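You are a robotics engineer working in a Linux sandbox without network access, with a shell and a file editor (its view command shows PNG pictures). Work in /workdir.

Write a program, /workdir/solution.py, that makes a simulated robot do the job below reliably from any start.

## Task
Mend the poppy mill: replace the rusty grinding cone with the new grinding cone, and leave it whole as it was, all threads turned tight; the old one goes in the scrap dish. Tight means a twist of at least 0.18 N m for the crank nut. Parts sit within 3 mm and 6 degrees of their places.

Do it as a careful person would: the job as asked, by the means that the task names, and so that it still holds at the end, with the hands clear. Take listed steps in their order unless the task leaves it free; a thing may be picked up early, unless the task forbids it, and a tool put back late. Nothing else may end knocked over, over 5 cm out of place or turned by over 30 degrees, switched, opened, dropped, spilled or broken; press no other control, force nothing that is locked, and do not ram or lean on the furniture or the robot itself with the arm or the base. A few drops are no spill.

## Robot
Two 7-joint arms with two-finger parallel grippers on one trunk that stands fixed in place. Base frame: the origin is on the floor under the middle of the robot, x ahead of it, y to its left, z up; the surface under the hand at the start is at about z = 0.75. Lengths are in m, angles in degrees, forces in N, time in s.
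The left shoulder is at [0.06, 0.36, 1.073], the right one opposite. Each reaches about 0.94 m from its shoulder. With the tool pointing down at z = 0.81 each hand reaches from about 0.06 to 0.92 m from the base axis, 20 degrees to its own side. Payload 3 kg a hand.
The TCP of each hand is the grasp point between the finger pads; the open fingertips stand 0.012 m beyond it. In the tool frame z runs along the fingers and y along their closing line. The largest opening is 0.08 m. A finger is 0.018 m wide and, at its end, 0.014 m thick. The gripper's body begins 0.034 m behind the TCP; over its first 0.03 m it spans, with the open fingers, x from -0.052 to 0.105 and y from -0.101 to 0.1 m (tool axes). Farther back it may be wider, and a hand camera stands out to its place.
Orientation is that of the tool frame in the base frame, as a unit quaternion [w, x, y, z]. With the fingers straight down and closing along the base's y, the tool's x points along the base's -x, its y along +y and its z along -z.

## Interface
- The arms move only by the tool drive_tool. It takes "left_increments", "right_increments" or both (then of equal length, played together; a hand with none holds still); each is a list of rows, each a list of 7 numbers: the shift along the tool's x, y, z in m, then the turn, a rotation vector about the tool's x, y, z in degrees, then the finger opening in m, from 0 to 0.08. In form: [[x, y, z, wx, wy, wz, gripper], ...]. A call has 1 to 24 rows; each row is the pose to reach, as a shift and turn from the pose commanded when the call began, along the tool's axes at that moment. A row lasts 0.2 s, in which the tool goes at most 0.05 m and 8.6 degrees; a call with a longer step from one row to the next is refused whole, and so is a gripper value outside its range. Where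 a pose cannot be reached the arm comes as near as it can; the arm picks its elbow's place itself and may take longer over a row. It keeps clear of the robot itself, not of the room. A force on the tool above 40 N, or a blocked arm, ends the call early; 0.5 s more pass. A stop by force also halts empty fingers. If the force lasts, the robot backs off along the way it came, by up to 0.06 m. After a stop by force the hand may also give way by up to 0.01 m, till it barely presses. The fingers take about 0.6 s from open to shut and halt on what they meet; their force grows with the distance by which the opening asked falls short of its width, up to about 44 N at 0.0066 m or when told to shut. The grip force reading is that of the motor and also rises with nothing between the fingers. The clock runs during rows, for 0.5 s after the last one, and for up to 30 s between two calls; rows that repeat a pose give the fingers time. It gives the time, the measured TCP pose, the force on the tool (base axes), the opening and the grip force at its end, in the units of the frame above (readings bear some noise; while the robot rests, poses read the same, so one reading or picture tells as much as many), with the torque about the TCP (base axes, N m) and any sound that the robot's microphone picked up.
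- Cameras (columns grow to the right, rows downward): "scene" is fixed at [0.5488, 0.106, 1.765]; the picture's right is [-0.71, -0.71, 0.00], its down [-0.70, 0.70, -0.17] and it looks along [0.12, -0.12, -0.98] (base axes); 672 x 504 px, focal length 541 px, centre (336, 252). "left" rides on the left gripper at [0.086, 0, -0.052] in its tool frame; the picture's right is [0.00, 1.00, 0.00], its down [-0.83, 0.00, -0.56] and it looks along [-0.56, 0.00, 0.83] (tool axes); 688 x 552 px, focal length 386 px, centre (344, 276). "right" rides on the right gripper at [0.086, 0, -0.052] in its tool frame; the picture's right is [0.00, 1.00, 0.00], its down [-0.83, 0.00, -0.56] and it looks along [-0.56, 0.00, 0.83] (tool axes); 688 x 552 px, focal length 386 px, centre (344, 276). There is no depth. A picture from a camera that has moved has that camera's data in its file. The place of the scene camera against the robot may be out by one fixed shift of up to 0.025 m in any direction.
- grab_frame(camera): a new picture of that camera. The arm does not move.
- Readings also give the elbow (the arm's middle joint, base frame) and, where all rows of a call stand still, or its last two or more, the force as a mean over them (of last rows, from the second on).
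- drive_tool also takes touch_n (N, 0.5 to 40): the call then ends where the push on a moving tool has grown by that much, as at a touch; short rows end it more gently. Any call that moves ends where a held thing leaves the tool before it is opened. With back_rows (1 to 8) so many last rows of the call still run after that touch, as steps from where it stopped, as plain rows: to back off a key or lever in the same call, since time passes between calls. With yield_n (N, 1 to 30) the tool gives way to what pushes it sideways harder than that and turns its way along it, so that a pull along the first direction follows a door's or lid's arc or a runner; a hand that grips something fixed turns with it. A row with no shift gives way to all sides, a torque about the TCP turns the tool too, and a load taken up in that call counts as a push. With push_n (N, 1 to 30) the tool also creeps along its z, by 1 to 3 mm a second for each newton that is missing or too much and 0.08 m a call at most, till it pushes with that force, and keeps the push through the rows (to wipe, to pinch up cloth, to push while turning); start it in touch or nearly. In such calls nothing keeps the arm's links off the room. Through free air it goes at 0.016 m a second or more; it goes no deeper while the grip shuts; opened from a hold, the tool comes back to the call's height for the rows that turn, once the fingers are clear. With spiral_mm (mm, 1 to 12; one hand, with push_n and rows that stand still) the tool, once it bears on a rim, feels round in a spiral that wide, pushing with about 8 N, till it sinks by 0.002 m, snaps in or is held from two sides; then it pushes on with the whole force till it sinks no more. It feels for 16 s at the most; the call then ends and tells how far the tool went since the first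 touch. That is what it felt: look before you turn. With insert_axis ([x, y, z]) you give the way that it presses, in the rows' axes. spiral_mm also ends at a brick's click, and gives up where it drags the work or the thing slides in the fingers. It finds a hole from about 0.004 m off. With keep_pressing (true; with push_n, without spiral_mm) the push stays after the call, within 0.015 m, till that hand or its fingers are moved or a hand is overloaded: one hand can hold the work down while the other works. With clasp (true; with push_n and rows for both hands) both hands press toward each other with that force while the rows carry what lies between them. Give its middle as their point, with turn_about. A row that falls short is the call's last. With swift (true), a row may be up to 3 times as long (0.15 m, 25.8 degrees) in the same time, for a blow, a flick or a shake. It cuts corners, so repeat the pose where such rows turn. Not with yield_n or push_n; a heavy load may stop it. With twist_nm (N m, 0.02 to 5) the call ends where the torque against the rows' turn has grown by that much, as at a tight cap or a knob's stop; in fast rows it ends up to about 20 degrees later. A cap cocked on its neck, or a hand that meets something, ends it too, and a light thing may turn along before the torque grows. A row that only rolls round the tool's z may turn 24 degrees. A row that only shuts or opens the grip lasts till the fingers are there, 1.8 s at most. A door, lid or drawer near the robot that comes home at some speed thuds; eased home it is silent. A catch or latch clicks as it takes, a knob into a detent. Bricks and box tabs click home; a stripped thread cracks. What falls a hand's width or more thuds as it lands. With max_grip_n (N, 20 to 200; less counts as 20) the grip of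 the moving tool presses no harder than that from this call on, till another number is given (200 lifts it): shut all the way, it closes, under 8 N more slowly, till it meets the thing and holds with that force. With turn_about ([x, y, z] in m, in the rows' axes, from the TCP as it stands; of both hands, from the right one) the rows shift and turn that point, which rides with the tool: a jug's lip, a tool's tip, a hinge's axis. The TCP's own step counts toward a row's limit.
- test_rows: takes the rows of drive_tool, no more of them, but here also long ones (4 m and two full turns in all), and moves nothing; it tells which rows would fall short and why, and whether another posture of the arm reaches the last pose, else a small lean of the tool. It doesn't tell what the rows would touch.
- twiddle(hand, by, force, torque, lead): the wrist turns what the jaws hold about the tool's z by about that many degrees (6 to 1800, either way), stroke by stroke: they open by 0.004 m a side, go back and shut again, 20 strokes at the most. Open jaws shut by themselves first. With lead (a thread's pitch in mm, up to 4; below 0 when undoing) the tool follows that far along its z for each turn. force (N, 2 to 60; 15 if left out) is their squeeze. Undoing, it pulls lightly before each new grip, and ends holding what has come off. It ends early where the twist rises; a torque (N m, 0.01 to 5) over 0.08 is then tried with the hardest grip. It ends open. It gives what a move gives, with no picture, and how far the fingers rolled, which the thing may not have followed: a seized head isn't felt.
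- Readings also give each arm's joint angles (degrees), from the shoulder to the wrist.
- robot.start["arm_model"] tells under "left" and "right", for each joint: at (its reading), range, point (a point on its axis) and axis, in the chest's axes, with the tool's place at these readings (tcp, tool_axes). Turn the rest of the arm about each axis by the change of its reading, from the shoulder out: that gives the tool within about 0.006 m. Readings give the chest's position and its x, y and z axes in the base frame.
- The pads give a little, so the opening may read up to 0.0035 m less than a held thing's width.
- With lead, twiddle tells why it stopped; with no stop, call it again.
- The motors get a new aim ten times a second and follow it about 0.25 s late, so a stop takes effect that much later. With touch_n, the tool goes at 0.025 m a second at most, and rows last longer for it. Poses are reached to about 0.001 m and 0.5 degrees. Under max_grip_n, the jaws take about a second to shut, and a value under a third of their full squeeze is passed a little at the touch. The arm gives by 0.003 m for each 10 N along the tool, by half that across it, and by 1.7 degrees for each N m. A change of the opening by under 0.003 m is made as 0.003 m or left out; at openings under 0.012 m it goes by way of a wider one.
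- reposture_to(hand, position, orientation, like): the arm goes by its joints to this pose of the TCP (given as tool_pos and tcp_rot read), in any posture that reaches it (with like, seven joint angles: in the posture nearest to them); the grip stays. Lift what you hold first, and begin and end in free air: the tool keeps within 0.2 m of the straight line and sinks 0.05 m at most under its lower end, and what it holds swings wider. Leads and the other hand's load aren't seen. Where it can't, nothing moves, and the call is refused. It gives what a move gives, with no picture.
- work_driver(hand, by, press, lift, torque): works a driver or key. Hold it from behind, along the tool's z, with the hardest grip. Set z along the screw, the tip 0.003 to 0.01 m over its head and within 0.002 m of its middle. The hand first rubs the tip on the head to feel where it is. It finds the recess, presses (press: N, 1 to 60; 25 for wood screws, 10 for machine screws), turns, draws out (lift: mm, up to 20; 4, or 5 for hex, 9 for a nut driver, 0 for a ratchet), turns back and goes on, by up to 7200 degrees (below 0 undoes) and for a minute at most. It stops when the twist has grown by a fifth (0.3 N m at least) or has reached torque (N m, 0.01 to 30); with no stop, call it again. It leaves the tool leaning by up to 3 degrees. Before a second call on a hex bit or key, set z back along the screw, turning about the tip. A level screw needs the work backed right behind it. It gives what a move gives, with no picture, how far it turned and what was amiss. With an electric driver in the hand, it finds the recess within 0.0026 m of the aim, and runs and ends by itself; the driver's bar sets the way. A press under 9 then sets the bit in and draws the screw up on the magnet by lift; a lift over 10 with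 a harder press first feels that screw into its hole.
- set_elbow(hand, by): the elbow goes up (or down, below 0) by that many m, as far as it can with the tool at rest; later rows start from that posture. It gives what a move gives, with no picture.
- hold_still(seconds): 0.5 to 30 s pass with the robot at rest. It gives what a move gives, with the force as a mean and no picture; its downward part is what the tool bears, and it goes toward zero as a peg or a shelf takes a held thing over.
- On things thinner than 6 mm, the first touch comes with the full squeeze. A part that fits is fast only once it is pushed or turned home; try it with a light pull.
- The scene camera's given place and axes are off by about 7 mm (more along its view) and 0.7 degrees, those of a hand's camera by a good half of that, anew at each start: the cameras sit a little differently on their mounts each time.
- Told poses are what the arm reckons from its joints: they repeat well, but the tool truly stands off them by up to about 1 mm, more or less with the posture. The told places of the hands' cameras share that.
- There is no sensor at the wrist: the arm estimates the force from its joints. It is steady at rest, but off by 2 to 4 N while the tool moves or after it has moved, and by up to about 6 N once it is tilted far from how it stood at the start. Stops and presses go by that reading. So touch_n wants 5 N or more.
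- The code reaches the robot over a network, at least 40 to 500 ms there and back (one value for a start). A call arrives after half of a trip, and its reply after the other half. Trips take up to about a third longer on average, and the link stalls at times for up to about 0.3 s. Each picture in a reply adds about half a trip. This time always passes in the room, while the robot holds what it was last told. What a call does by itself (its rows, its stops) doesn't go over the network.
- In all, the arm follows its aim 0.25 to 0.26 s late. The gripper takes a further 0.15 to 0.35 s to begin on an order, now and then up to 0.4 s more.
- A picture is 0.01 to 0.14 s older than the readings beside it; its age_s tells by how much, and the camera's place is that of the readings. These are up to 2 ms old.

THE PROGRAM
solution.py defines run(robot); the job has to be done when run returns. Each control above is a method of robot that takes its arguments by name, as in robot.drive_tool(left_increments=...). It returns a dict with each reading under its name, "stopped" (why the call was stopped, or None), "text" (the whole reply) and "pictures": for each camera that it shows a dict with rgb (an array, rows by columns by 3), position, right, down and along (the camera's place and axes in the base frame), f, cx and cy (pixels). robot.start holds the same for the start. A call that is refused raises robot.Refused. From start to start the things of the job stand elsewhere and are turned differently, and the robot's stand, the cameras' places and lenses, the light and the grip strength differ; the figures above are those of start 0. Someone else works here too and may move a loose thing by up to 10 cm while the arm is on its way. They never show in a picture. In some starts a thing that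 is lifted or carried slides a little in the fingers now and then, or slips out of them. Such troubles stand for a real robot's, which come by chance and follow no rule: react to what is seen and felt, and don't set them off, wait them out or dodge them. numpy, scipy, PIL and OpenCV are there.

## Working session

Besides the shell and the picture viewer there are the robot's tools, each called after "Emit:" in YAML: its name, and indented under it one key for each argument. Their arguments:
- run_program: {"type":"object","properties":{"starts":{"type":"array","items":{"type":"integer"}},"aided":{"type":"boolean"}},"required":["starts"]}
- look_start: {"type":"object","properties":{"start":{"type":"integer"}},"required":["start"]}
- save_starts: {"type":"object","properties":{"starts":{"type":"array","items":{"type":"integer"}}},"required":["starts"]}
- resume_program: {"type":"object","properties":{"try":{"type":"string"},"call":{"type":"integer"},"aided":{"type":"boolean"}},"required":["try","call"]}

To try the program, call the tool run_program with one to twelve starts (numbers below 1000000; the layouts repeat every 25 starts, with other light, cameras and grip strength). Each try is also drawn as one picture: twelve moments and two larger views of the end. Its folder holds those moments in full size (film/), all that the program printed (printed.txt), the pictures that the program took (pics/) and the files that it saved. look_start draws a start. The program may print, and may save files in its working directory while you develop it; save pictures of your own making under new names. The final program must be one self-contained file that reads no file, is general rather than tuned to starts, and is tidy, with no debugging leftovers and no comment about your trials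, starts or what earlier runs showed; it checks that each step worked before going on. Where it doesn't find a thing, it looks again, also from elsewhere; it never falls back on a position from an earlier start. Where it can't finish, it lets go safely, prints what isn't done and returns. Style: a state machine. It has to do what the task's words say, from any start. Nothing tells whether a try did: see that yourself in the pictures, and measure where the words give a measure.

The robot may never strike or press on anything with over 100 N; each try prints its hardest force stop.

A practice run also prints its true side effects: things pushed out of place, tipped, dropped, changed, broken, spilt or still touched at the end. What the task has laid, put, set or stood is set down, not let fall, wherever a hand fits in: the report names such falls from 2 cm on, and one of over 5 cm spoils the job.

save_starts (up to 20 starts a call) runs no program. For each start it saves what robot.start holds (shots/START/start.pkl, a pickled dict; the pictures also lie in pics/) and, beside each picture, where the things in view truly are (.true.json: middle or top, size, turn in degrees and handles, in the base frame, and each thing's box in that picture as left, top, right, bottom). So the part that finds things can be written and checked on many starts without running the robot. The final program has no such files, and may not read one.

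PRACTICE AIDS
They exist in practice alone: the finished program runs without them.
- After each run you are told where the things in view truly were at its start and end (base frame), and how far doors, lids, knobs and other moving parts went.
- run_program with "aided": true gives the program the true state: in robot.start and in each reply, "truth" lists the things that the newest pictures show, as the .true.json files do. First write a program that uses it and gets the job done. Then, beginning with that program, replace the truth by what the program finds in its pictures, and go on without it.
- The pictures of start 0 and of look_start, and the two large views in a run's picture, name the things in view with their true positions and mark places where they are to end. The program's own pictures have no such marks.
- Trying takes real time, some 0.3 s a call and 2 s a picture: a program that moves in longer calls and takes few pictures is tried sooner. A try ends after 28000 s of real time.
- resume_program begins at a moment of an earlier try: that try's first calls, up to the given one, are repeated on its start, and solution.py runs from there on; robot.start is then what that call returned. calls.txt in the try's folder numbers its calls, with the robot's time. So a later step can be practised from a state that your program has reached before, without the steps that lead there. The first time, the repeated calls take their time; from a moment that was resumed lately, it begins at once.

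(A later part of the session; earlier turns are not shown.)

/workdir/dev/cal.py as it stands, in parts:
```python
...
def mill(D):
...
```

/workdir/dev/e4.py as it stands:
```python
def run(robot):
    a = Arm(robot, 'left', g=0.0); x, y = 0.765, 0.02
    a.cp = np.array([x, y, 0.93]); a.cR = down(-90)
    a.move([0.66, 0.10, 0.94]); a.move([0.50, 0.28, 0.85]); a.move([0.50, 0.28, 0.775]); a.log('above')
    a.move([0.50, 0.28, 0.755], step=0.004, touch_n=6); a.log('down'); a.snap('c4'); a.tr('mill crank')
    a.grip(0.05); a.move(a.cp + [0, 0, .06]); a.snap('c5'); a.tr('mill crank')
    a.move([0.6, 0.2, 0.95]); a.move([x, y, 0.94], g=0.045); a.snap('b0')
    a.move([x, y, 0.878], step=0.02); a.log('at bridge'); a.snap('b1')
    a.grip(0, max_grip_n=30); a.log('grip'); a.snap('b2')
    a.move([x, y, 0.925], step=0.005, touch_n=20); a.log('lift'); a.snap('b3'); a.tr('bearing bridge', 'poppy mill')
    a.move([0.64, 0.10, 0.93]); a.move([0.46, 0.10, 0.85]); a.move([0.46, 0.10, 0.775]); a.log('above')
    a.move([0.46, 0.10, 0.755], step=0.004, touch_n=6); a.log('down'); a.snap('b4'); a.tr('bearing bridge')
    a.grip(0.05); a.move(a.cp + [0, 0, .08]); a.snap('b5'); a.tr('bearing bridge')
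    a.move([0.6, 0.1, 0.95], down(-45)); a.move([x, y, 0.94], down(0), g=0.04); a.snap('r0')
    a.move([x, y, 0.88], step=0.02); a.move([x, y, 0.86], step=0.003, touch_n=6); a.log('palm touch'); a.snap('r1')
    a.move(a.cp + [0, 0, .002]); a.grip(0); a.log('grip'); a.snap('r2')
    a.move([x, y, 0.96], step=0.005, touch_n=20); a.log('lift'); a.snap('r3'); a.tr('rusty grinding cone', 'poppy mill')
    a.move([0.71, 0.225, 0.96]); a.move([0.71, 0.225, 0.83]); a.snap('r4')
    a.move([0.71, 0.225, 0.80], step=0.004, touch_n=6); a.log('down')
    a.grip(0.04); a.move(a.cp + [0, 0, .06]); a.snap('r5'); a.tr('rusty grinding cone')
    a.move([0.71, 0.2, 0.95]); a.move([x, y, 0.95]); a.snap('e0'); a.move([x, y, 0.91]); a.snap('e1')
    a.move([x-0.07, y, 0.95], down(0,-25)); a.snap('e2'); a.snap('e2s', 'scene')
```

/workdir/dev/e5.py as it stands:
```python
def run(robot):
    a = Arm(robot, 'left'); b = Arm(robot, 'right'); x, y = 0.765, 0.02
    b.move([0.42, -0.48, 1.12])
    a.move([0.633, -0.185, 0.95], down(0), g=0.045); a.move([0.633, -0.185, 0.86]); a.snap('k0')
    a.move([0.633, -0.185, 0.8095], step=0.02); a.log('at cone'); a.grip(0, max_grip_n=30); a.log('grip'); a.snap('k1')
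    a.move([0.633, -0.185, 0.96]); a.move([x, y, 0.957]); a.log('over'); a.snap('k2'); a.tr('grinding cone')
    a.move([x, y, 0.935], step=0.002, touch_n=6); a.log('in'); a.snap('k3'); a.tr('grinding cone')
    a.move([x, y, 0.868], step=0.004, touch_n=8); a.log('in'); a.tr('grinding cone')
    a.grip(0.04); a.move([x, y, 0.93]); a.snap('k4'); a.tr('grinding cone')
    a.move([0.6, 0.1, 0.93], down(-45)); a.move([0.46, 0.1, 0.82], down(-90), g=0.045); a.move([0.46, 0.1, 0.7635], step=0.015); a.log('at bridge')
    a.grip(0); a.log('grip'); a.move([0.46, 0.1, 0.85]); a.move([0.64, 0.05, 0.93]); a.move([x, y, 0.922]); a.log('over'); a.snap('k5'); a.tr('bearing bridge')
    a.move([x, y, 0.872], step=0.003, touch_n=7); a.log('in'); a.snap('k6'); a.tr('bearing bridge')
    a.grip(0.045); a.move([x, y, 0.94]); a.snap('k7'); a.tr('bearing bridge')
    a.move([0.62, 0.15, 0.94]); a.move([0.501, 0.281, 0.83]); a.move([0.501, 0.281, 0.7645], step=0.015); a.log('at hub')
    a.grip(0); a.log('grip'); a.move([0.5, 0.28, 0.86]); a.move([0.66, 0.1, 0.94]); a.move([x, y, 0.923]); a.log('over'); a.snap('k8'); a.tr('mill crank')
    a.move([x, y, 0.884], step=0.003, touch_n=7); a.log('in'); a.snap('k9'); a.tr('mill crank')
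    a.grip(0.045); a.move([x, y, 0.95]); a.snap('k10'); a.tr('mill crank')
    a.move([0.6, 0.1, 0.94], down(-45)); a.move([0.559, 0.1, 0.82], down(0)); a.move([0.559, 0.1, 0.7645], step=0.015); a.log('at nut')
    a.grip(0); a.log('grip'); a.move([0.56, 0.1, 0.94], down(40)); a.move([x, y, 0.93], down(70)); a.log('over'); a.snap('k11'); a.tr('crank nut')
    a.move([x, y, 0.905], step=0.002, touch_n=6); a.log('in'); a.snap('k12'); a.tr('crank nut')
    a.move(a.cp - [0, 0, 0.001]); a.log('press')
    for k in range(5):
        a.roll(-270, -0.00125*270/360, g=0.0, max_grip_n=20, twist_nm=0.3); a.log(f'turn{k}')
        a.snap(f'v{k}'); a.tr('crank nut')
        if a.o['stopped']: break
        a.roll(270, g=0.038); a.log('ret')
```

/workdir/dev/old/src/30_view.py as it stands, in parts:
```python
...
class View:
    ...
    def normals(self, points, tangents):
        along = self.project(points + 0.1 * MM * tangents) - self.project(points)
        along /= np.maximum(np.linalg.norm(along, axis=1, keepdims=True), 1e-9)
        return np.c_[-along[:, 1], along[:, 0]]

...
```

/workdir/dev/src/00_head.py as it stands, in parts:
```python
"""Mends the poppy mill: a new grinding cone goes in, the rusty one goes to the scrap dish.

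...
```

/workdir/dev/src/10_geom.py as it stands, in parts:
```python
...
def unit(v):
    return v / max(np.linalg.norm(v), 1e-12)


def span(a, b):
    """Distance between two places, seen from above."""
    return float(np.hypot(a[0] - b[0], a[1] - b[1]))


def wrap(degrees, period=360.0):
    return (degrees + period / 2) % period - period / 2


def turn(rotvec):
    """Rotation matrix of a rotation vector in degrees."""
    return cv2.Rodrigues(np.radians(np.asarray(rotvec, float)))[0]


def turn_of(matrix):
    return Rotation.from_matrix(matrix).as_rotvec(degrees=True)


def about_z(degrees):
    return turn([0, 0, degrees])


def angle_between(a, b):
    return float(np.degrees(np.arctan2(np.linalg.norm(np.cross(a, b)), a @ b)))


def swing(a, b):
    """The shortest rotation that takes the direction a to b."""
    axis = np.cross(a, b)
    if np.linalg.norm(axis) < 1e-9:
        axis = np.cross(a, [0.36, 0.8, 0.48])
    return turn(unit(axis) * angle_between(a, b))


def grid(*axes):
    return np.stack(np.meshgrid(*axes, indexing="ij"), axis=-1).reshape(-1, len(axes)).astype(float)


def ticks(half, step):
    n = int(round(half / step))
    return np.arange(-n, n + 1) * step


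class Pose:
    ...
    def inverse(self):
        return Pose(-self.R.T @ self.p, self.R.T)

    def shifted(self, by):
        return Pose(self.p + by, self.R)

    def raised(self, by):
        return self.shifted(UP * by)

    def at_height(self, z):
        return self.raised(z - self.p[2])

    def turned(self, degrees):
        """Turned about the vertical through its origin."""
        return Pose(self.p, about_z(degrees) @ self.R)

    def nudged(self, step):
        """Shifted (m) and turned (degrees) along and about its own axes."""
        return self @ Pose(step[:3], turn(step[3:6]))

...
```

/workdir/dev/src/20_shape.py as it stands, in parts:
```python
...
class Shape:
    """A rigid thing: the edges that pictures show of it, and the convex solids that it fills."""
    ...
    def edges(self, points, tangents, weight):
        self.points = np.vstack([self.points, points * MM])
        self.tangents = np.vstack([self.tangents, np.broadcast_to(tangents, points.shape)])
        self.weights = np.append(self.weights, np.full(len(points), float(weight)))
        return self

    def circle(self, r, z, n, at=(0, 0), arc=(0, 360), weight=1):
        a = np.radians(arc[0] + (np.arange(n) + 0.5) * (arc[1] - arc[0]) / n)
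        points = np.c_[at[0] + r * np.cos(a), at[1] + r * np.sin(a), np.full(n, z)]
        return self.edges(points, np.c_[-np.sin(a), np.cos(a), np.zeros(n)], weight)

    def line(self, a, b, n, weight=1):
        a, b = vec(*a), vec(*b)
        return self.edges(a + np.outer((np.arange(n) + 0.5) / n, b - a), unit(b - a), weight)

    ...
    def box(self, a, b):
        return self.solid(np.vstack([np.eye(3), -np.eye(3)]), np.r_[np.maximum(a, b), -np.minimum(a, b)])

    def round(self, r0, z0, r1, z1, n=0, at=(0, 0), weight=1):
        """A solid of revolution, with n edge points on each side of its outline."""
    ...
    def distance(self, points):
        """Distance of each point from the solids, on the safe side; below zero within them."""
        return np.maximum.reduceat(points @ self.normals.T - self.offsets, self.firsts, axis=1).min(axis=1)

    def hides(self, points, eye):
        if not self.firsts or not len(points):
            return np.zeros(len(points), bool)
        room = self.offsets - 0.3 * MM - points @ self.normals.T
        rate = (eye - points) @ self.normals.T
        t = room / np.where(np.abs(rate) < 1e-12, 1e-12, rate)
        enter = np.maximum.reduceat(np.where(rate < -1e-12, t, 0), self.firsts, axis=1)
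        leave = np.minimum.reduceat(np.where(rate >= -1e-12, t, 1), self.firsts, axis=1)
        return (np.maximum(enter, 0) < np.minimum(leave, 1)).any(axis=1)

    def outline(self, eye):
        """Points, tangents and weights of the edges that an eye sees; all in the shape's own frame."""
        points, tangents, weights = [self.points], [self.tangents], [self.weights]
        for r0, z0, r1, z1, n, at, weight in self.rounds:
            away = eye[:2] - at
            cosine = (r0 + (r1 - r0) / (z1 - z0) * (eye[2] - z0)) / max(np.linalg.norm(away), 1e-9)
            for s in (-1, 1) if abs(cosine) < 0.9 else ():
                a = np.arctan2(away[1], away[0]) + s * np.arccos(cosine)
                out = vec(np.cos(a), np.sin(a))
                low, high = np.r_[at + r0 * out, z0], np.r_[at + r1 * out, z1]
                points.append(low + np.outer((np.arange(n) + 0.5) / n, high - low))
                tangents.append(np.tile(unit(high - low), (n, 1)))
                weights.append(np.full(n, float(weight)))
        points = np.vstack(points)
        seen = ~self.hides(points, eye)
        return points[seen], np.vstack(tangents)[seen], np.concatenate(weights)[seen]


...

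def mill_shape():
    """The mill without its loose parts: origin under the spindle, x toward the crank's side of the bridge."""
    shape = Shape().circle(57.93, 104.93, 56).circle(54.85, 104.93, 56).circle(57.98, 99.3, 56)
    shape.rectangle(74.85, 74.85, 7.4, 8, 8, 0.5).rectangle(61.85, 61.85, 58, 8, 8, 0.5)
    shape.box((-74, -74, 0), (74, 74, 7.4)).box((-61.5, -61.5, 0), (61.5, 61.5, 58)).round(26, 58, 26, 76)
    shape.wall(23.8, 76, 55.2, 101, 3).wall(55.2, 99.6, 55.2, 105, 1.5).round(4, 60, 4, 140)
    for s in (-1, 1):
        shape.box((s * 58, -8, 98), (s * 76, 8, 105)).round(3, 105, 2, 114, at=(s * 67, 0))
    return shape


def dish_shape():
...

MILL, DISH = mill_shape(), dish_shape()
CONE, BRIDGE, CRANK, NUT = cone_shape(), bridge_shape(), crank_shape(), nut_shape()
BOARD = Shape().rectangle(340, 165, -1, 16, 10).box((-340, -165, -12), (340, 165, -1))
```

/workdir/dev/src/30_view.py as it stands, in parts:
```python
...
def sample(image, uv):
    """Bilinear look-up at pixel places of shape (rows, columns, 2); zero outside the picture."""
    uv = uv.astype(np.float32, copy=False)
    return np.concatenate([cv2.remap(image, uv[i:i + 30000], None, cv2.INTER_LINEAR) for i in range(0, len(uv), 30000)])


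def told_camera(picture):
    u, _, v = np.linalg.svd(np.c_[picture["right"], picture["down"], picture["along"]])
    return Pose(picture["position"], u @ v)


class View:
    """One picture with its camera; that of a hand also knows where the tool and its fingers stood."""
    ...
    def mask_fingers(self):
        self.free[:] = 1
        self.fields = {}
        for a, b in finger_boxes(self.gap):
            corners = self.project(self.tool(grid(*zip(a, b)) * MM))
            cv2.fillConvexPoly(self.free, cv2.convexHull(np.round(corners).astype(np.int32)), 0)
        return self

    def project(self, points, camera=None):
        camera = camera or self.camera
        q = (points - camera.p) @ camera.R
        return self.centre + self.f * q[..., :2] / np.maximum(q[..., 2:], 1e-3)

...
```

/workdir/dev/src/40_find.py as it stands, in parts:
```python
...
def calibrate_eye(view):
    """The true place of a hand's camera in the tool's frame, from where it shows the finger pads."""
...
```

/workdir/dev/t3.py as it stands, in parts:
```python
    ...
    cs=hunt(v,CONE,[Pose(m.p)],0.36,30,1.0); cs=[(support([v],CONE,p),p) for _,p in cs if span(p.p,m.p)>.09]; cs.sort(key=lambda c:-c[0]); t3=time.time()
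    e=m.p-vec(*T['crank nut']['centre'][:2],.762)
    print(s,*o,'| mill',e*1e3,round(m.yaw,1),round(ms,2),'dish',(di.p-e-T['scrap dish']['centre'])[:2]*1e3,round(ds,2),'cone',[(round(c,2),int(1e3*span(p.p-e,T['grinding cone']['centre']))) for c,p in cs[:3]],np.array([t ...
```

```bash
cd /workdir/dev; python3 - <<'E'
import re
p='src/20_shape.py'; s=open(p).read()
old=s[s.index('    def hides(self'):s.index('    def outline(self')]
new='''    def last_hit(self, starts, ends):
        """How far along each line (0 to 1) it last leaves a solid; 0 where it meets none."""
        room = self.offsets - 0.3 * MM - starts @ self.normals.T
        rate = (ends - starts) @ self.normals.T
        t = room / np.where(np.abs(rate) < 1e-12, 1e-12, rate)
        enter = np.maximum.reduceat(np.where(rate < -1e-12, t, 0), self.firsts, axis=1)
        leave = np.minimum.reduceat(np.where(rate >= -1e-12, t, 1), self.firsts, axis=1)
        return np.where(np.maximum(enter, 0) < leave, np.minimum(leave, 1), 0).max(axis=1)

    def hides(self, points, eye):
        return self.last_hit(points, eye) > 0 if self.firsts else np.zeros(len(points), bool)

'''
s=s.replace(old,new)
s=s.replace('''def mill_shape():''','''def fingers_shape(gap):
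    """The room that the fingers take up, with points all over them."""
    shape, half = Shape(), gap / 2 / MM
    for s in (-1, 1):
        for inner, outer, low, high in ((0, 14, -7, 12), (8, 24, -20, -7), (14, 30, -34, -20)):
            a, b = vec(-9, s * (half + inner), low), vec(9, s * (half + outer), high)
            shape.box(a, b).edges(grid(np.linspace(a[0], b[0], 3), np.linspace(a[1], b[1], 3), [high]), UP, 0)
    return shape


def palm_shape():
    shape = Shape().box((-52, -101, -150), (105, 101, -34))
    return shape.edges(grid(np.linspace(-52, 105, 7), np.linspace(-101, 101, 9), [-34, -64]), UP, 0)


def mill_shape():''')
s=s.replace('''.round(3, 105, 2, 114, at=(s * 67, 0))
    return shape''','''.round(3, 105, 2, 114, at=(s * 67, 0))
        shape.line((s * 76, -8, 105), (s * 76, 8, 105), 3, 0).circle(1.7, 114, 2, (s * 67, 0), weight=0)
    return shape.circle(2.7, 140, 8, weight=0)''')
s=s.replace('MILL, DISH = mill_shape(), dish_shape()','PALM, MILL, DISH = palm_shape(), mill_shape(), dish_shape()')
open(p,'w').write(s)
E
cat > src/50_arm.py <<'E'


# ---------------------------------------------------------------- the arms

FLIP = Pose(R=np.diag([-1.0, 1.0, -1.0]))
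HAND_LENGTH, WRIST_OFFSET, ARM_LENGTH = 0.207, 0.088, 0.713
WRIST_RANGE = (-197, 103)


class Slipped(Exception):
    """The held part is no longer in the fingers."""


class Blocked(Exception):
    """A move met something, or fell short of its aim."""


class Stuck(Exception):
    """The job can't be taken further."""


def pointing_down(place, yaw):
    return Pose(place, about_z(yaw)) @ FLIP


def lean_of(tool):
    return (tool @ FLIP).tilt


def backed(tool, by):
    return tool.nudged(vec(0, 0, -by, 0, 0, 0))


class Arm:
    """One arm. aim is the pose last commanded, pose the one last measured; hold is the held part in the tool's frame."""

    def __init__(self, robot, side):
        self.robot, self.side = robot, side
        model = robot.start["arm_model"][side]
        self.shoulder = vec(*robot.start["chest position"]) + model["point"][0]
        self.roll_range = model["range"][-1]
        self.sense = float(np.sign(self.shoulder[1]))
        self.rest = pointing_down(vec(0.40, 0.46 * self.sense, 1.08), 0)
        self.read(robot.start)
        self.aim, self.opening = self.pose, min(self.gap, 0.08)
        self.part = self.hold = self.eye = None

    def read(self, reply):
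        w, x, y, z = reply[self.side + "_tcp_rot"]
        self.pose = Pose(reply[self.side + "_tool_pos"], Rotation.from_quat([x, y, z, w]).as_matrix())
        self.gap = reply[self.side + "_finger_gap"]
        self.twist = reply[self.side + "_wrist_torque"][2]
        self.roll = reply[self.side + "_joint angles"][-1]

    def calibrate(self, reply):
        picture = reply["pictures"][self.side]
        self.read(reply)
        eye, quality = calibrate_eye(View(picture, told_camera(picture), self.pose, self.gap))
        self.eye = eye if quality > 0.7 else None

    def look(self):
        reply = self.robot.grab_frame(camera=self.side)
        self.read(reply)
        if self.eye is None:
            self.calibrate(reply)
        picture = reply["pictures"][self.side]
        camera = self.pose @ self.eye if self.eye else told_camera(picture)
        return View(picture, camera, self.pose, self.gap).mask_fingers()

    def bearing(self, place):
        return float(np.degrees(np.arctan2(place[1] - self.shoulder[1], place[0] - self.shoulder[0])))

    def wrist(self, tool):
        """About where the last joint stands for this pose."""
        return wrap(self.sense * ((tool @ FLIP).yaw - self.bearing(tool.p)) + 45) - 45

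    def reaches(self, tool):
        joint = backed(tool, HAND_LENGTH).p - self.shoulder
        along = joint @ tool.axis
        stretch = np.hypot(np.linalg.norm(joint - along * tool.axis) - WRIST_OFFSET, along)
        return 0.3 < stretch < ARM_LENGTH and WRIST_RANGE[0] < self.wrist(tool) < WRIST_RANGE[1]

    def roll_room(self, way):
        """Degrees that the wrist can still roll: way is 1 for anticlockwise seen from above, else -1."""
        low, high = self.roll_range
        return (high - self.roll if way * self.sense > 0 else self.roll - low) - 9

    def between(self, start, end, shares):
        """Poses on the way, with the yaw going the way round that the wrist can."""
        a, b = start @ FLIP, end @ FLIP
        yaw = self.sense * (self.wrist(end) - self.wrist(start)) + self.bearing(end.p) - self.bearing(start.p)
        leans = [turn_of(swing(UP, pose.axis)) for pose in (a, b)]
        return [Pose(a.p + t * (b.p - a.p), turn(leans[0] + t * (leans[1] - leans[0])) @ about_z(a.yaw + t * yaw)) @ FLIP
                for t in shares], abs(yaw) + np.linalg.norm(leans[1] - leans[0])

    def drive(self, rows, **options):
        """Plays rows of drive_tool; tells whether they were stopped."""
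        start, last = self.aim, np.asarray(rows[-1], float)
        reply = self.robot.drive_tool(**{self.side + "_increments": np.asarray(rows, float).tolist()}, **options)
        self.read(reply)
        self.aim, self.opening = start.nudged(last), last[6]
        stopped, short = reply["stopped"] or "", "out of reach" in reply["text"]
        if "row's line" in stopped and np.linalg.norm(last[3:6]) < 0.01:
            way = unit(self.aim.p - start.p)
            self.aim = start.shifted(way * ((self.pose.p - start.p) @ way))
        elif stopped or short or "push_n" in options:
            short &= np.linalg.norm(self.pose.p - self.aim.p) > 3 * MM or \
                np.linalg.norm(turn_of(self.pose.R.T @ self.aim.R)) > 2
            self.aim = self.pose
        if self.part and ("left the tool" in stopped or self.gap < 0.006):
            raise Slipped
        if short or stopped and not {"touch_n", "twist_nm", "push_n"} & set(options):
            raise Blocked
        return bool(stopped)

    def go(self, goal, step=0.04, opening=None, settle=0, **options):
        """A straight move, step metres to the row; tells whether it was stopped."""
        opening = self.opening if opening is None else opening
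        angle = self.between(self.aim, goal, ())[1]
        n = int(max(np.linalg.norm(goal.p - self.aim.p) / step, angle / 8)) + 1
        poses = self.between(self.aim, goal, np.arange(1, n + 1) / n)[0] + [goal] * settle
        for i in range(0, len(poses), 21):
            steps = [self.aim.inverse() @ pose for pose in poses[i:i + 21]]
            if self.drive([np.r_[s.p, turn_of(s.R), opening] for s in steps], **options):
                return True
        return False

    def place_exactly(self, goal):
        """A short move that also makes up for what the arm stands off its aim."""
        offset = np.clip(self.aim.p - self.pose.p, -2 * MM, 2 * MM)
        self.go(goal.shifted(offset), 0.015, settle=1)

    def feel(self, shift, force=8, step=4 * MM):
        """Moves slowly till it touches something; tells how much of the way was left."""
        goal, left = self.aim.shifted(shift), np.linalg.norm(shift)
        while self.go(goal, step, touch_n=force):
            before, left = left, float((goal.p - self.aim.p) @ unit(shift))
            if before - left < 1.5 * MM or left < 4 * MM:
                return left
        return 0.0

    def grip(self, opening):
        self.drive([[0, 0, 0, 0, 0, 0, opening]])

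    def let_go(self, opening):
        self.part = self.hold = None
        self.grip(opening)

    def roll_rows(self, degrees, rise, opening, pace=23.5):
        n = int(abs(degrees) / pace) + 1
        return [[0, 0, -rise * k / n, 0, 0, -degrees * k / n, opening] for k in range(1, n + 1)]
E
cat > src/60_plan.py <<'E'


# ---------------------------------------------------------------- the parts and where the hands fit in

SPINDLE_TIP = 0.140
BOARD_THICKNESS = 0.012
THREAD_PITCH = 1.25 * MM
HOVER = 0.045


class Part:
    """A loose part. Heights are over its own foot; seat is that of its foot on the mill."""

    def __init__(self, name, shape, seat, width, grip, depth, middle, period=None, colour=None):
        self.name, self.shape, self.period, self.colour = name, shape, period, colour
        self.seat, self.width, self.grip, self.depth = seat * MM, width * MM, grip * MM, depth * MM
        self.middle = vec(*middle) * MM
        self.pose = self.last_seen = None
        self.home_yaw = 0.0
        self.tries = 0


def make_parts():
    return (Part("crank nut", NUT, 128, 27.2, 14, 4, (0, 0, 9)),
            Part("crank", CRANK, 114, 22, 14, 5, (41, 0, 12), 360),
            Part("bearing bridge", BRIDGE, 105, 22, 10.5, 4, (0, 0, 4.5), 180),
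            Part("rusty grinding cone", CONE, 60, 18, 39, 10, (0, 0, 16), colour="rust"),
            Part("new grinding cone", CONE, 60, 18, 39, 10, (0, 0, 16), colour="steel"))


def gap_between(shape, pose, others):
    """About the least distance between a shape and any of the others."""
    least, points, back = 1.0, pose(shape.points), pose.inverse()
    for other, at in others:
        theirs = at(other.points)
        if (theirs.min(axis=0) - points.max(axis=0))[:2].max() < 0.04 > (points.min(axis=0) - theirs.max(axis=0))[:2].max():
            least = min(least, other.distance(at.inverse()(points)).min(), shape.distance(back(theirs)).min())
    return least


class Bench:
    """What is known of the things on the table."""

    def __init__(self):
        self.parts = self.nut, self.crank, self.bridge, self.rusty, self.new = make_parts()
        self.mill = self.board = self.dish = None

    @property
    def table(self):
        return self.mill.p[2] - BOARD_THICKNESS

    def things(self, *without):
        fixed = [(MILL, self.mill), (BOARD, self.board), (DISH, self.dish)]
        loose = [(part.shape, part.pose) for part in self.parts if part not in without]
        return [(shape, pose) for shape, pose in fixed + loose if pose]

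    def home(self, part):
        return self.mill.raised(part.seat).turned(part.home_yaw)

    def on_spindle(self, part):
        return bool(part.pose) and span(part.pose.p, self.mill.p) < 5 * MM and part.pose.tilt < 15 \
            and part.pose.p[2] < self.mill.p[2] + SPINDLE_TIP

    def at_home(self, part):
        home = self.home(part)
        return self.on_spindle(part) and abs(part.pose.p[2] - home.p[2]) < 2 * MM and part.pose.tilt < 4 \
            and (not part.period or abs(wrap(part.pose.yaw - home.yaw, part.period)) < 4)

    def in_dish(self, part):
        return np.abs(self.dish.inverse()(part.pose(part.middle))[:2]).max() < 0.04

    def clear_of_mill(self, part):
        return gap_between(part.shape, part.pose, [(MILL, self.mill)]) > 0.005

    def ground(self, place):
        """Height of the table, board or dish at a place."""
        if self.dish and np.abs(self.dish.inverse()(place)[:2]).max() < 0.05:
            return self.dish.p[2] + 4 * MM
        return self.mill.p[2] if (np.abs(self.board.inverse()(place)[:2]) < (0.34, 0.165)).all() else self.table

    def room(self, shape, pose, *without):
        return min(gap_between(shape, pose, self.things(*without)), pose(shape.points)[:, 2].min() - self.table)

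    def hand_room(self, tool, fingers, *without):
        return self.room(fingers, tool, *without), self.room(PALM, tool, *without)

    def travel_height(self, arm, goal, opening):
        """The lowest height at which the hand and its load pass clear of everything on the way."""
        bodies = [(PALM, Pose()), (fingers_shape(max(opening, arm.gap)), Pose())]
        bodies += [(arm.part.shape, arm.hold)] if arm.part else []
        angle = arm.between(arm.aim, goal, ())[1]
        n = int(max(span(arm.aim.p, goal.p) / 0.02, angle / 12)) + 2
        way = arm.between(arm.aim, goal, np.linspace(0, 1, n))[0]
        top = self.mill.p[2] + 0.22
        z = min(arm.aim.p[2], goal.p[2])
        for tool in way:
            while z < top and min(self.room(shape, tool.at_height(z) @ offset) for shape, offset in bodies) < 0.011:
                z += 0.005
        return z

    def grasp_choices(self, part):
        """Tool poses that close across the part, each with a cost for being askew."""
        pose = part.pose
        if part.period:
            closings = [pose.R[:, 1], -pose.R[:, 1]]
        else:
            closings = [pose.R @ about_z(yaw - pose.yaw)[:, 1] for yaw in range(0, 360, 15)]
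            level = unit(np.cross(UP, pose.axis))
            closings += [level, -level] if pose.tilt > 8 else []
        for closing in closings:
            down = unit(closing * closing[2] - UP)
            straight = [-pose.axis] if pose.tilt < 40 else []
            for along in straight + [turn(closing * pitch) @ down for pitch in (-40, -30, -20, -10, 10, 20, 30, 40, 0)]:
                tool = Pose(pose(UP * part.grip), np.c_[np.cross(closing, along), closing, along])
                if lean_of(tool) < 45:
                    yield 0.02 * lean_of(tool) + 0.05 * angle_between(-along, pose.axis), tool

    def plan_grasp(self, part, arms, spurned=()):
        """The best of the arms' grasps as (arm, tool pose, opening), or None; the first arm is preferred."""
        choices = []
        for cost, tool in self.grasp_choices(part):
            for rank, arm in enumerate(arms):
                if arm.reaches(tool) and arm.reaches(backed(tool, HOVER)) and not any(
                        arm is other and np.abs(tool.R - failed.R).max() < 0.15 for other, failed in spurned):
                    turning = abs(arm.wrist(tool) - arm.wrist(arm.aim)) / 600 + abs(arm.wrist(tool) + 20) / 500
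                    fitting = part.period and not arm.reaches(self.home(part) @ part.pose.inverse() @ tool)
                    choices.append((cost + turning + 0.6 * rank + 1.5 * bool(fitting), arm, tool))
        best, least = None, np.inf
        for cost, arm, tool in sorted(choices, key=lambda choice: choice[0]):
            if cost >= least:
                break
            for extra, penalty in ((0.020, 0.0), (0.009, 0.5)):
                cleared = self.clear_grasp(part, tool, part.width + extra)
                if cleared and cost + penalty + cleared[1] < least:
                    best, least = (arm, cleared[0], part.width + extra), cost + penalty + cleared[1]
        return best

    def clear_grasp(self, part, tool, opening):
        """The grasp drawn back till the hand is clear, and a cost for what it lacks in depth and room; or None."""
        fingers = fingers_shape(opening)
        back = 0.0
        while back <= part.depth:
            grasp = backed(tool, back)
            tips, palm = self.hand_room(grasp, fingers, part)
            lack = 1.2 * MM - min(tips, palm, gap_between(PALM, grasp, [(part.shape, part.pose)]))
            if lack <= 0:
                if min(min(self.hand_room(backed(grasp, d), fingers, part)) for d in (0.012, 0.025, 0.04)) <= 0:
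                    return None
                return grasp, 80 * back + 60 * max(0.0, 0.012 - palm)
            back += lack + 0.1 * MM
        return None

    def parking(self, arm, worker, scene):
        """Where the tool sets its part down on the free table, upright if it can, within the worker's reach."""
        part, spots = arm.part, []
        places = grid(self.mill.p[0] - np.arange(0.19, 0.30, 0.02), self.mill.p[1] + ticks(0.26, 0.02), [self.table])
        patch = grid(ticks(0.03, 0.01), ticks(0.03, 0.01), [0])
        colours = sample(scene.smooth, scene.project(places[:, None] + patch)) + 1
        tints = colours / colours.sum(axis=2, keepdims=True)
        odd = (np.abs(tints - np.median(tints, axis=(0, 1))).sum(axis=2) > 0.12).mean(axis=1)
        for place, strange in zip(places, odd):
            spots.append((span(place, self.mill.p) + 0.3 * strange - 0.15 * worker.sense * (place[1] - self.mill.p[1]), place))
        others = [(shape, pose) for shape, pose in self.things(part) if shape is not BOARD]
        for tilt in range(0, 181, 10):
            for _, place in sorted(spots, key=lambda spot: spot[0])[:None if tilt == 0 else 40]:
                for tool in self.set_downs(arm, part, place, tilt):
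                    pose = tool @ arm.hold
                    if arm.reaches(tool) and arm.reaches(tool.raised(0.15)) \
                            and worker.reaches(pointing_down(tool.raised(0.1).p, worker.bearing(tool.p))) \
                            and gap_between(part.shape, pose, others) > 0.039 \
                            and gap_between(part.shape, pose, [(BOARD, self.board)]) > 0.025 \
                            and self.room(PALM, tool, part) > (0.012 if tilt == 0 else 0.004):
                        return tool
        return None

    def set_downs(self, arm, part, place, tilt=0):
        """Tool poses that rest the held part on a place, with its axis leaning by tilt at the most."""
        held = arm.aim @ arm.hold
        natural = Pose(R=(pointing_down(place, 0) @ arm.hold).R)
        righted = Pose(R=turn(turn_of(swing(natural.axis, UP)) * max(0.0, 1 - tilt / max(natural.tilt, 1e-6))) @ natural.R)
        if part.period and righted.tilt < 30:
            yaws = [self.home(part).yaw - righted.yaw + d for d in (0, 180, 90, -90, 45, -45, 135, -135)]
        else:
            yaws = [(arm.aim @ FLIP).yaw] * (held.tilt < 10) + [arm.bearing(place) + d for d in (0, -90, 90, 180)]
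        for yaw in yaws:
            pose = righted.turned(yaw)
            pose = pose.shifted(place - vec(*pose(part.middle)[:2], pose(part.shape.points)[:, 2].min()))
            tool = pose @ arm.hold.inverse()
            if lean_of(tool) < 42:
                yield tool

    def scrapping(self, arm):
        """Where the tool sets its part down in the dish, leaning out where the arm is too short; or None."""
        toward = unit((arm.shoulder - self.dish.p) * (1, 1, 0))
        for inward, lean in ((0, 0), (0.012, 0), (0.012, 5), (0.015, 10), (0.015, 15)):
            place = self.dish.p + toward * inward + UP * (4 + 0.37 * lean) * MM
            for tool in self.set_downs(arm, arm.part, place):
                tool = Pose(place, turn(np.cross(UP, toward) * lean)) @ tool.shifted(-place)
                if arm.reaches(tool) and arm.reaches(tool.raised(0.05)) and self.room(PALM, tool, arm.part) > 0.008:
                    return tool
        return None
E
```

```text
(no output)
```

```bash
cd /workdir; ls; ls dev dev/src runs; wc -l dev/src/*; cat dev/src/00_head.py dev/src/10_geom.py dev/src/20_shape.py
```

```text
dev
pics
runs
shots
solution.py
start0
dev:
a.py
ba.py
ba1.pkl
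ba2.pkl
ba2.py
ba3.pkl
ba3.py
ba4.pkl
ba4.py
ba5.pkl
ba5.py
ba6.pkl
ba6.py
c.png
cal.py
e1.py
e2.py
e3.py
e4.py
e5.py
e6.py
e7.py
lib0.py
m1.png
m2.png
mont.py
old
ov.py
prod.py
scan.py
src
t1.py
t2.py
t3.py

dev/src:
00_head.py
10_geom.py
20_shape.py
30_view.py
40_find.py
50_arm.py
60_plan.py

runs:
003_start0
004_start0
005_start0
006_start0
007_start0
008_start0
009_start1
009_start10
009_start19
009_start2
009_start20
009_start3
009_start4
009_start5
009_start6
009_start7
009_start8
009_start9
   12 dev/src/00_head.py
   98 dev/src/10_geom.py
  181 dev/src/20_shape.py
  201 dev/src/30_view.py
   69 dev/src/40_find.py
  151 dev/src/50_arm.py
  201 dev/src/60_plan.py
  913 total
"""Mends the poppy mill: a new grinding cone goes in, the rusty one goes to the scrap dish.

Things are found by fitting edge models of them to the pictures. A state machine takes the parts off and puts
them back one by one; it looks before each grasp and each fit, and checks each step before the next.
"""

import cv2
import numpy as np
from scipy.spatial.transform import Rotation

MM = 0.001
UP = np.array([0.0, 0.0, 1.0])


# ---------------------------------------------------------------- geometry

def vec(*values):
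    return np.array(values, float)


def unit(v):
    return v / max(np.linalg.norm(v), 1e-12)


def span(a, b):
    """Distance between two places, seen from above."""
    return float(np.hypot(a[0] - b[0], a[1] - b[1]))


def wrap(degrees, period=360.0):
    return (degrees + period / 2) % period - period / 2


def turn(rotvec):
    """Rotation matrix of a rotation vector in degrees."""
    return cv2.Rodrigues(np.radians(np.asarray(rotvec, float)))[0]


def turn_of(matrix):
    return Rotation.from_matrix(matrix).as_rotvec(degrees=True)


def about_z(degrees):
    return turn([0, 0, degrees])


def angle_between(a, b):
    return float(np.degrees(np.arctan2(np.linalg.norm(np.cross(a, b)), a @ b)))


def swing(a, b):
    """The shortest rotation that takes the direction a to b."""
    axis = np.cross(a, b)
    if np.linalg.norm(axis) < 1e-9:
        axis = np.cross(a, [0.36, 0.8, 0.48])
    return turn(unit(axis) * angle_between(a, b))


def grid(*axes):
    return np.stack(np.meshgrid(*axes, indexing="ij"), axis=-1).reshape(-1, len(axes)).astype(float)


def ticks(half, step):
    n = int(round(half / step))
    return np.arange(-n, n + 1) * step


class Pose:
    def __init__(self, p=(0, 0, 0), R=None):
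        self.p = np.array(p, float)
        self.R = np.eye(3) if R is None else np.array(R, float)

    def __matmul__(self, other):
        return Pose(self.p + self.R @ other.p, self.R @ other.R)

    def __call__(self, points):
        return np.asarray(points, float) @ self.R.T + self.p

    def inverse(self):
        return Pose(-self.R.T @ self.p, self.R.T)

    def shifted(self, by):
        return Pose(self.p + by, self.R)

    def raised(self, by):
        return self.shifted(UP * by)

    def at_height(self, z):
        return self.raised(z - self.p[2])

    def turned(self, degrees):
        """Turned about the vertical through its origin."""
        return Pose(self.p, about_z(degrees) @ self.R)

    def nudged(self, step):
        """Shifted (m) and turned (degrees) along and about its own axes."""
        return self @ Pose(step[:3], turn(step[3:6]))

    @property
    def axis(self):
        return self.R[:, 2]

    @property
    def yaw(self):
        x = swing(self.axis, UP) @ self.R[:, 0]
        return float(np.degrees(np.arctan2(x[1], x[0])))

    @property
    def tilt(self):
        return angle_between(self.axis, UP)


# ---------------------------------------------------------------- shapes (built in mm, kept in m)

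class Shape:
    """A rigid thing: the edges that pictures show of it, and the convex solids that it fills."""

    def __init__(self):
        self.points, self.tangents, self.weights = np.zeros((0, 3)), np.zeros((0, 3)), np.zeros(0)
        self.normals, self.offsets, self.firsts = np.zeros((0, 3)), np.zeros(0), []
        self.rounds = []

    def edges(self, points, tangents, weight):
        self.points = np.vstack([self.points, points * MM])
        self.tangents = np.vstack([self.tangents, np.broadcast_to(tangents, points.shape)])
        self.weights = np.append(self.weights, np.full(len(points), float(weight)))
        return self

    def circle(self, r, z, n, at=(0, 0), arc=(0, 360), weight=1):
        a = np.radians(arc[0] + (np.arange(n) + 0.5) * (arc[1] - arc[0]) / n)
        points = np.c_[at[0] + r * np.cos(a), at[1] + r * np.sin(a), np.full(n, z)]
        return self.edges(points, np.c_[-np.sin(a), np.cos(a), np.zeros(n)], weight)

    def line(self, a, b, n, weight=1):
        a, b = vec(*a), vec(*b)
        return self.edges(a + np.outer((np.arange(n) + 0.5) / n, b - a), unit(b - a), weight)

    def rectangle(self, half_x, half_y, z, n, corner, weight=1):
        for s in (-1, 1):
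            self.line((corner - half_x, s * half_y, z), (half_x - corner, s * half_y, z), n, weight)
            self.line((s * half_x, corner - half_y, z), (s * half_x, half_y - corner, z), n, weight)
        return self

    def solid(self, normals, offsets):
        lengths = np.linalg.norm(normals, axis=1)
        self.firsts.append(len(self.offsets))
        self.normals = np.vstack([self.normals, normals / lengths[:, None]])
        self.offsets = np.append(self.offsets, offsets / lengths * MM)
        return self

    def box(self, a, b):
        return self.solid(np.vstack([np.eye(3), -np.eye(3)]), np.r_[np.maximum(a, b), -np.minimum(a, b)])

    def round(self, r0, z0, r1, z1, n=0, at=(0, 0), weight=1):
        """A solid of revolution, with n edge points on each side of its outline."""
        slope = (r1 - r0) / (z1 - z0)
        a = np.radians(np.arange(0, 360, 22.5))
        sides = np.c_[np.cos(a), np.sin(a), np.full(len(a), -slope)]
        if n:
            self.rounds.append((r0 * MM, z0 * MM, r1 * MM, z1 * MM, n, vec(*at) * MM, weight))
        return self.solid(np.vstack([sides, UP, -UP]), np.r_[0.98 * r0 - slope * z0 + sides[:, :2] @ at, z1, -z0])

    def wall(self, r0, z0, r1, z1, thickness):
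        """A round wall, hollow within; the radii are those of its inner face."""
        slope = (r1 - r0) / (z1 - z0)
        for a in np.arange(0, 360, 22.5):
            faces = [vec(-1, 0, slope), vec(1, 0, -slope), vec(-0.2, 1, 0), vec(-0.2, -1, 0), UP, -UP]
            inner = r0 - slope * z0
            self.solid(np.array(faces) @ about_z(a).T, vec(-inner, inner + thickness, 0, 0, z1, -z0))
        return self

    def distance(self, points):
        """Distance of each point from the solids, on the safe side; below zero within them."""
        return np.maximum.reduceat(points @ self.normals.T - self.offsets, self.firsts, axis=1).min(axis=1)

    def last_hit(self, starts, ends):
        """How far along each line (0 to 1) it last leaves a solid; 0 where it meets none."""
        room = self.offsets - 0.3 * MM - starts @ self.normals.T
        rate = (ends - starts) @ self.normals.T
        t = room / np.where(np.abs(rate) < 1e-12, 1e-12, rate)
        enter = np.maximum.reduceat(np.where(rate < -1e-12, t, 0), self.firsts, axis=1)
        leave = np.minimum.reduceat(np.where(rate >= -1e-12, t, 1), self.firsts, axis=1)
        return np.where(np.maximum(enter, 0) < leave, np.minimum(leave, 1), 0).max(axis=1)

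    def hides(self, points, eye):
        return self.last_hit(points, eye) > 0 if self.firsts else np.zeros(len(points), bool)

    def outline(self, eye):
        """Points, tangents and weights of the edges that an eye sees; all in the shape's own frame."""
        points, tangents, weights = [self.points], [self.tangents], [self.weights]
        for r0, z0, r1, z1, n, at, weight in self.rounds:
            away = eye[:2] - at
            cosine = (r0 + (r1 - r0) / (z1 - z0) * (eye[2] - z0)) / max(np.linalg.norm(away), 1e-9)
            for s in (-1, 1) if abs(cosine) < 0.9 else ():
                a = np.arctan2(away[1], away[0]) + s * np.arccos(cosine)
                out = vec(np.cos(a), np.sin(a))
                low, high = np.r_[at + r0 * out, z0], np.r_[at + r1 * out, z1]
                points.append(low + np.outer((np.arange(n) + 0.5) / n, high - low))
                tangents.append(np.tile(unit(high - low), (n, 1)))
                weights.append(np.full(n, float(weight)))
        points = np.vstack(points)
        seen = ~self.hides(points, eye)
        return points[seen], np.vstack(tangents)[seen], np.concatenate(weights)[seen]


def pad_edges(gap):
    """The dark finger pads in the tool's frame, as the hand's camera sees them."""
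    shape = Shape()
    for s in (-1, 1):
        y = s * (gap / 2 / MM + vec(1.5, 2, 6.5, 7.88, 8.98))
        shape.line((9.89, y[1], 8.65), (9.89, y[3], 8.65), 8).line((9.89, y[4], -4), (9.89, y[4], 8), 10)
        shape.line((7, y[3], -6.22), (-6, y[3], -6.22), 10).line((-7.4, y[0], -6.22), (-7.4, y[2], -6.22), 8)
        shape.line((9.89, y[1], -6.22), (9.89, y[2], -6.22), 4, 0.5)
    return shape


def finger_boxes(gap):
    """Opposite corners (mm) of the boxes that the fingers fill in the tool's frame."""
    half = gap / 2 / MM
    return [(vec(-8.5, s * (half + inner), low), vec(10.5, s * (half + outer), high)) for s in (-1, 1)
            for inner, outer, low, high in ((0, 14.5, -7, 9.5), (8, 26, -20, -6), (14, 32, -34, -20))]


def fingers_shape(gap):
    """The room that the fingers take up, with points all over them."""
    shape, half = Shape(), gap / 2 / MM
    for s in (-1, 1):
        for inner, outer, low, high in ((0, 14, -7, 12), (8, 24, -20, -7), (14, 30, -34, -20)):
            a, b = vec(-9, s * (half + inner), low), vec(9, s * (half + outer), high)
            shape.box(a, b).edges(grid(np.linspace(a[0], b[0], 3), np.linspace(a[1], b[1], 3), [high]), UP, 0)
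    return shape


def palm_shape():
    shape = Shape().box((-52, -101, -150), (105, 101, -34))
    return shape.edges(grid(np.linspace(-52, 105, 7), np.linspace(-101, 101, 9), [-34, -64]), UP, 0)


def mill_shape():
    """The mill without its loose parts: origin under the spindle, x toward the crank's side of the bridge."""
    shape = Shape().circle(57.93, 104.93, 56).circle(54.85, 104.93, 56).circle(57.98, 99.3, 56)
    shape.rectangle(74.85, 74.85, 7.4, 8, 8, 0.5).rectangle(61.85, 61.85, 58, 8, 8, 0.5)
    shape.box((-74, -74, 0), (74, 74, 7.4)).box((-61.5, -61.5, 0), (61.5, 61.5, 58)).round(26, 58, 26, 76)
    shape.wall(23.8, 76, 55.2, 101, 3).wall(55.2, 99.6, 55.2, 105, 1.5).round(4, 60, 4, 140)
    for s in (-1, 1):
        shape.box((s * 58, -8, 98), (s * 76, 8, 105)).round(3, 105, 2, 114, at=(s * 67, 0))
        shape.line((s * 76, -8, 105), (s * 76, 8, 105), 3, 0).circle(1.7, 114, 2, (s * 67, 0), weight=0)
    return shape.circle(2.7, 140, 8, weight=0)


def dish_shape():
    shape = Shape().rectangle(54.6, 54.6, 17, 10, 16).rectangle(51.8, 51.8, 17.6, 10, 16, 0.5)
    for k, at in enumerate(((39, 39), (-39, 39), (-39, -39), (39, -39))):
        shape.circle(15.6, 17, 4, at, (90 * k, 90 * k + 90))
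    for s in (-1, 1):
        shape.box((s * 52, -50, 0), (s * 54, 50, 17)).box((-50, s * 52, 0), (50, s * 54, 17))
    return shape.box((-50, -50, 0), (50, 50, 4))


def cone_shape():
    shape = Shape().circle(9, 43.3, 28).circle(4.44, 43.4, 20).circle(12, 22, 20).circle(21, 0.2, 36)
    return shape.round(8.97, 22, 8.97, 43.2, 8).round(21, 0.2, 12, 22, 4, weight=0.5)


def bridge_shape():
    shape = Shape().circle(5, 9, 16).circle(5, 0, 16).box((-67, -11, 0), (67, 11, 9))
    for s in (-1, 1):
        for z in (0, 9):
            shape.line((-66, s * 11.05, z), (66, s * 11.05, z), 16, 0.6)
            shape.circle(11, z, 10, (s * 67, 0), (-90 * s, 180 - 90 * s)).circle(3.45, z, 12, (s * 67, 0))
        shape.round(11, 0, 11, 9, at=(s * 67, 0))
    return shape


def crank_shape():
    shape = Shape().circle(11, 13.3, 32).circle(4.5, 13.4, 20).circle(11, 0.7, 20, weight=0.5)
    shape.round(11, 0.7, 11, 13.2, 4).box((10, -6.5, 0.5), (89, 6.5, 5))
    for s in (-1, 1):
        shape.line((13, s * 6.8, 4.6), (70, s * 6.8, 4.6), 14)
    shape.circle(7.8, 42, 16, (82, 0)).round(11.8, 13, 11.8, 35, 7, (82, 0))
    return shape.round(11.8, 35, 7.8, 42, 2, (82, 0)).round(7.5, 6, 11.8, 13, 2, (82, 0))


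def nut_shape():
    shape = Shape().circle(13.72, 16, 36).circle(4.25, 16, 16).circle(13.8, 6, 36).circle(4.25, 0, 16)
    return shape.round(13.75, 6, 13.75, 16, 4).round(11, 0, 13.75, 6, 2).circle(11, 0, 24, weight=0.5)


PALM, MILL, DISH = palm_shape(), mill_shape(), dish_shape()
CONE, BRIDGE, CRANK, NUT = cone_shape(), bridge_shape(), crank_shape(), nut_shape()
BOARD = Shape().rectangle(340, 165, -1, 16, 10).box((-340, -165, -12), (340, 165, -1))
```

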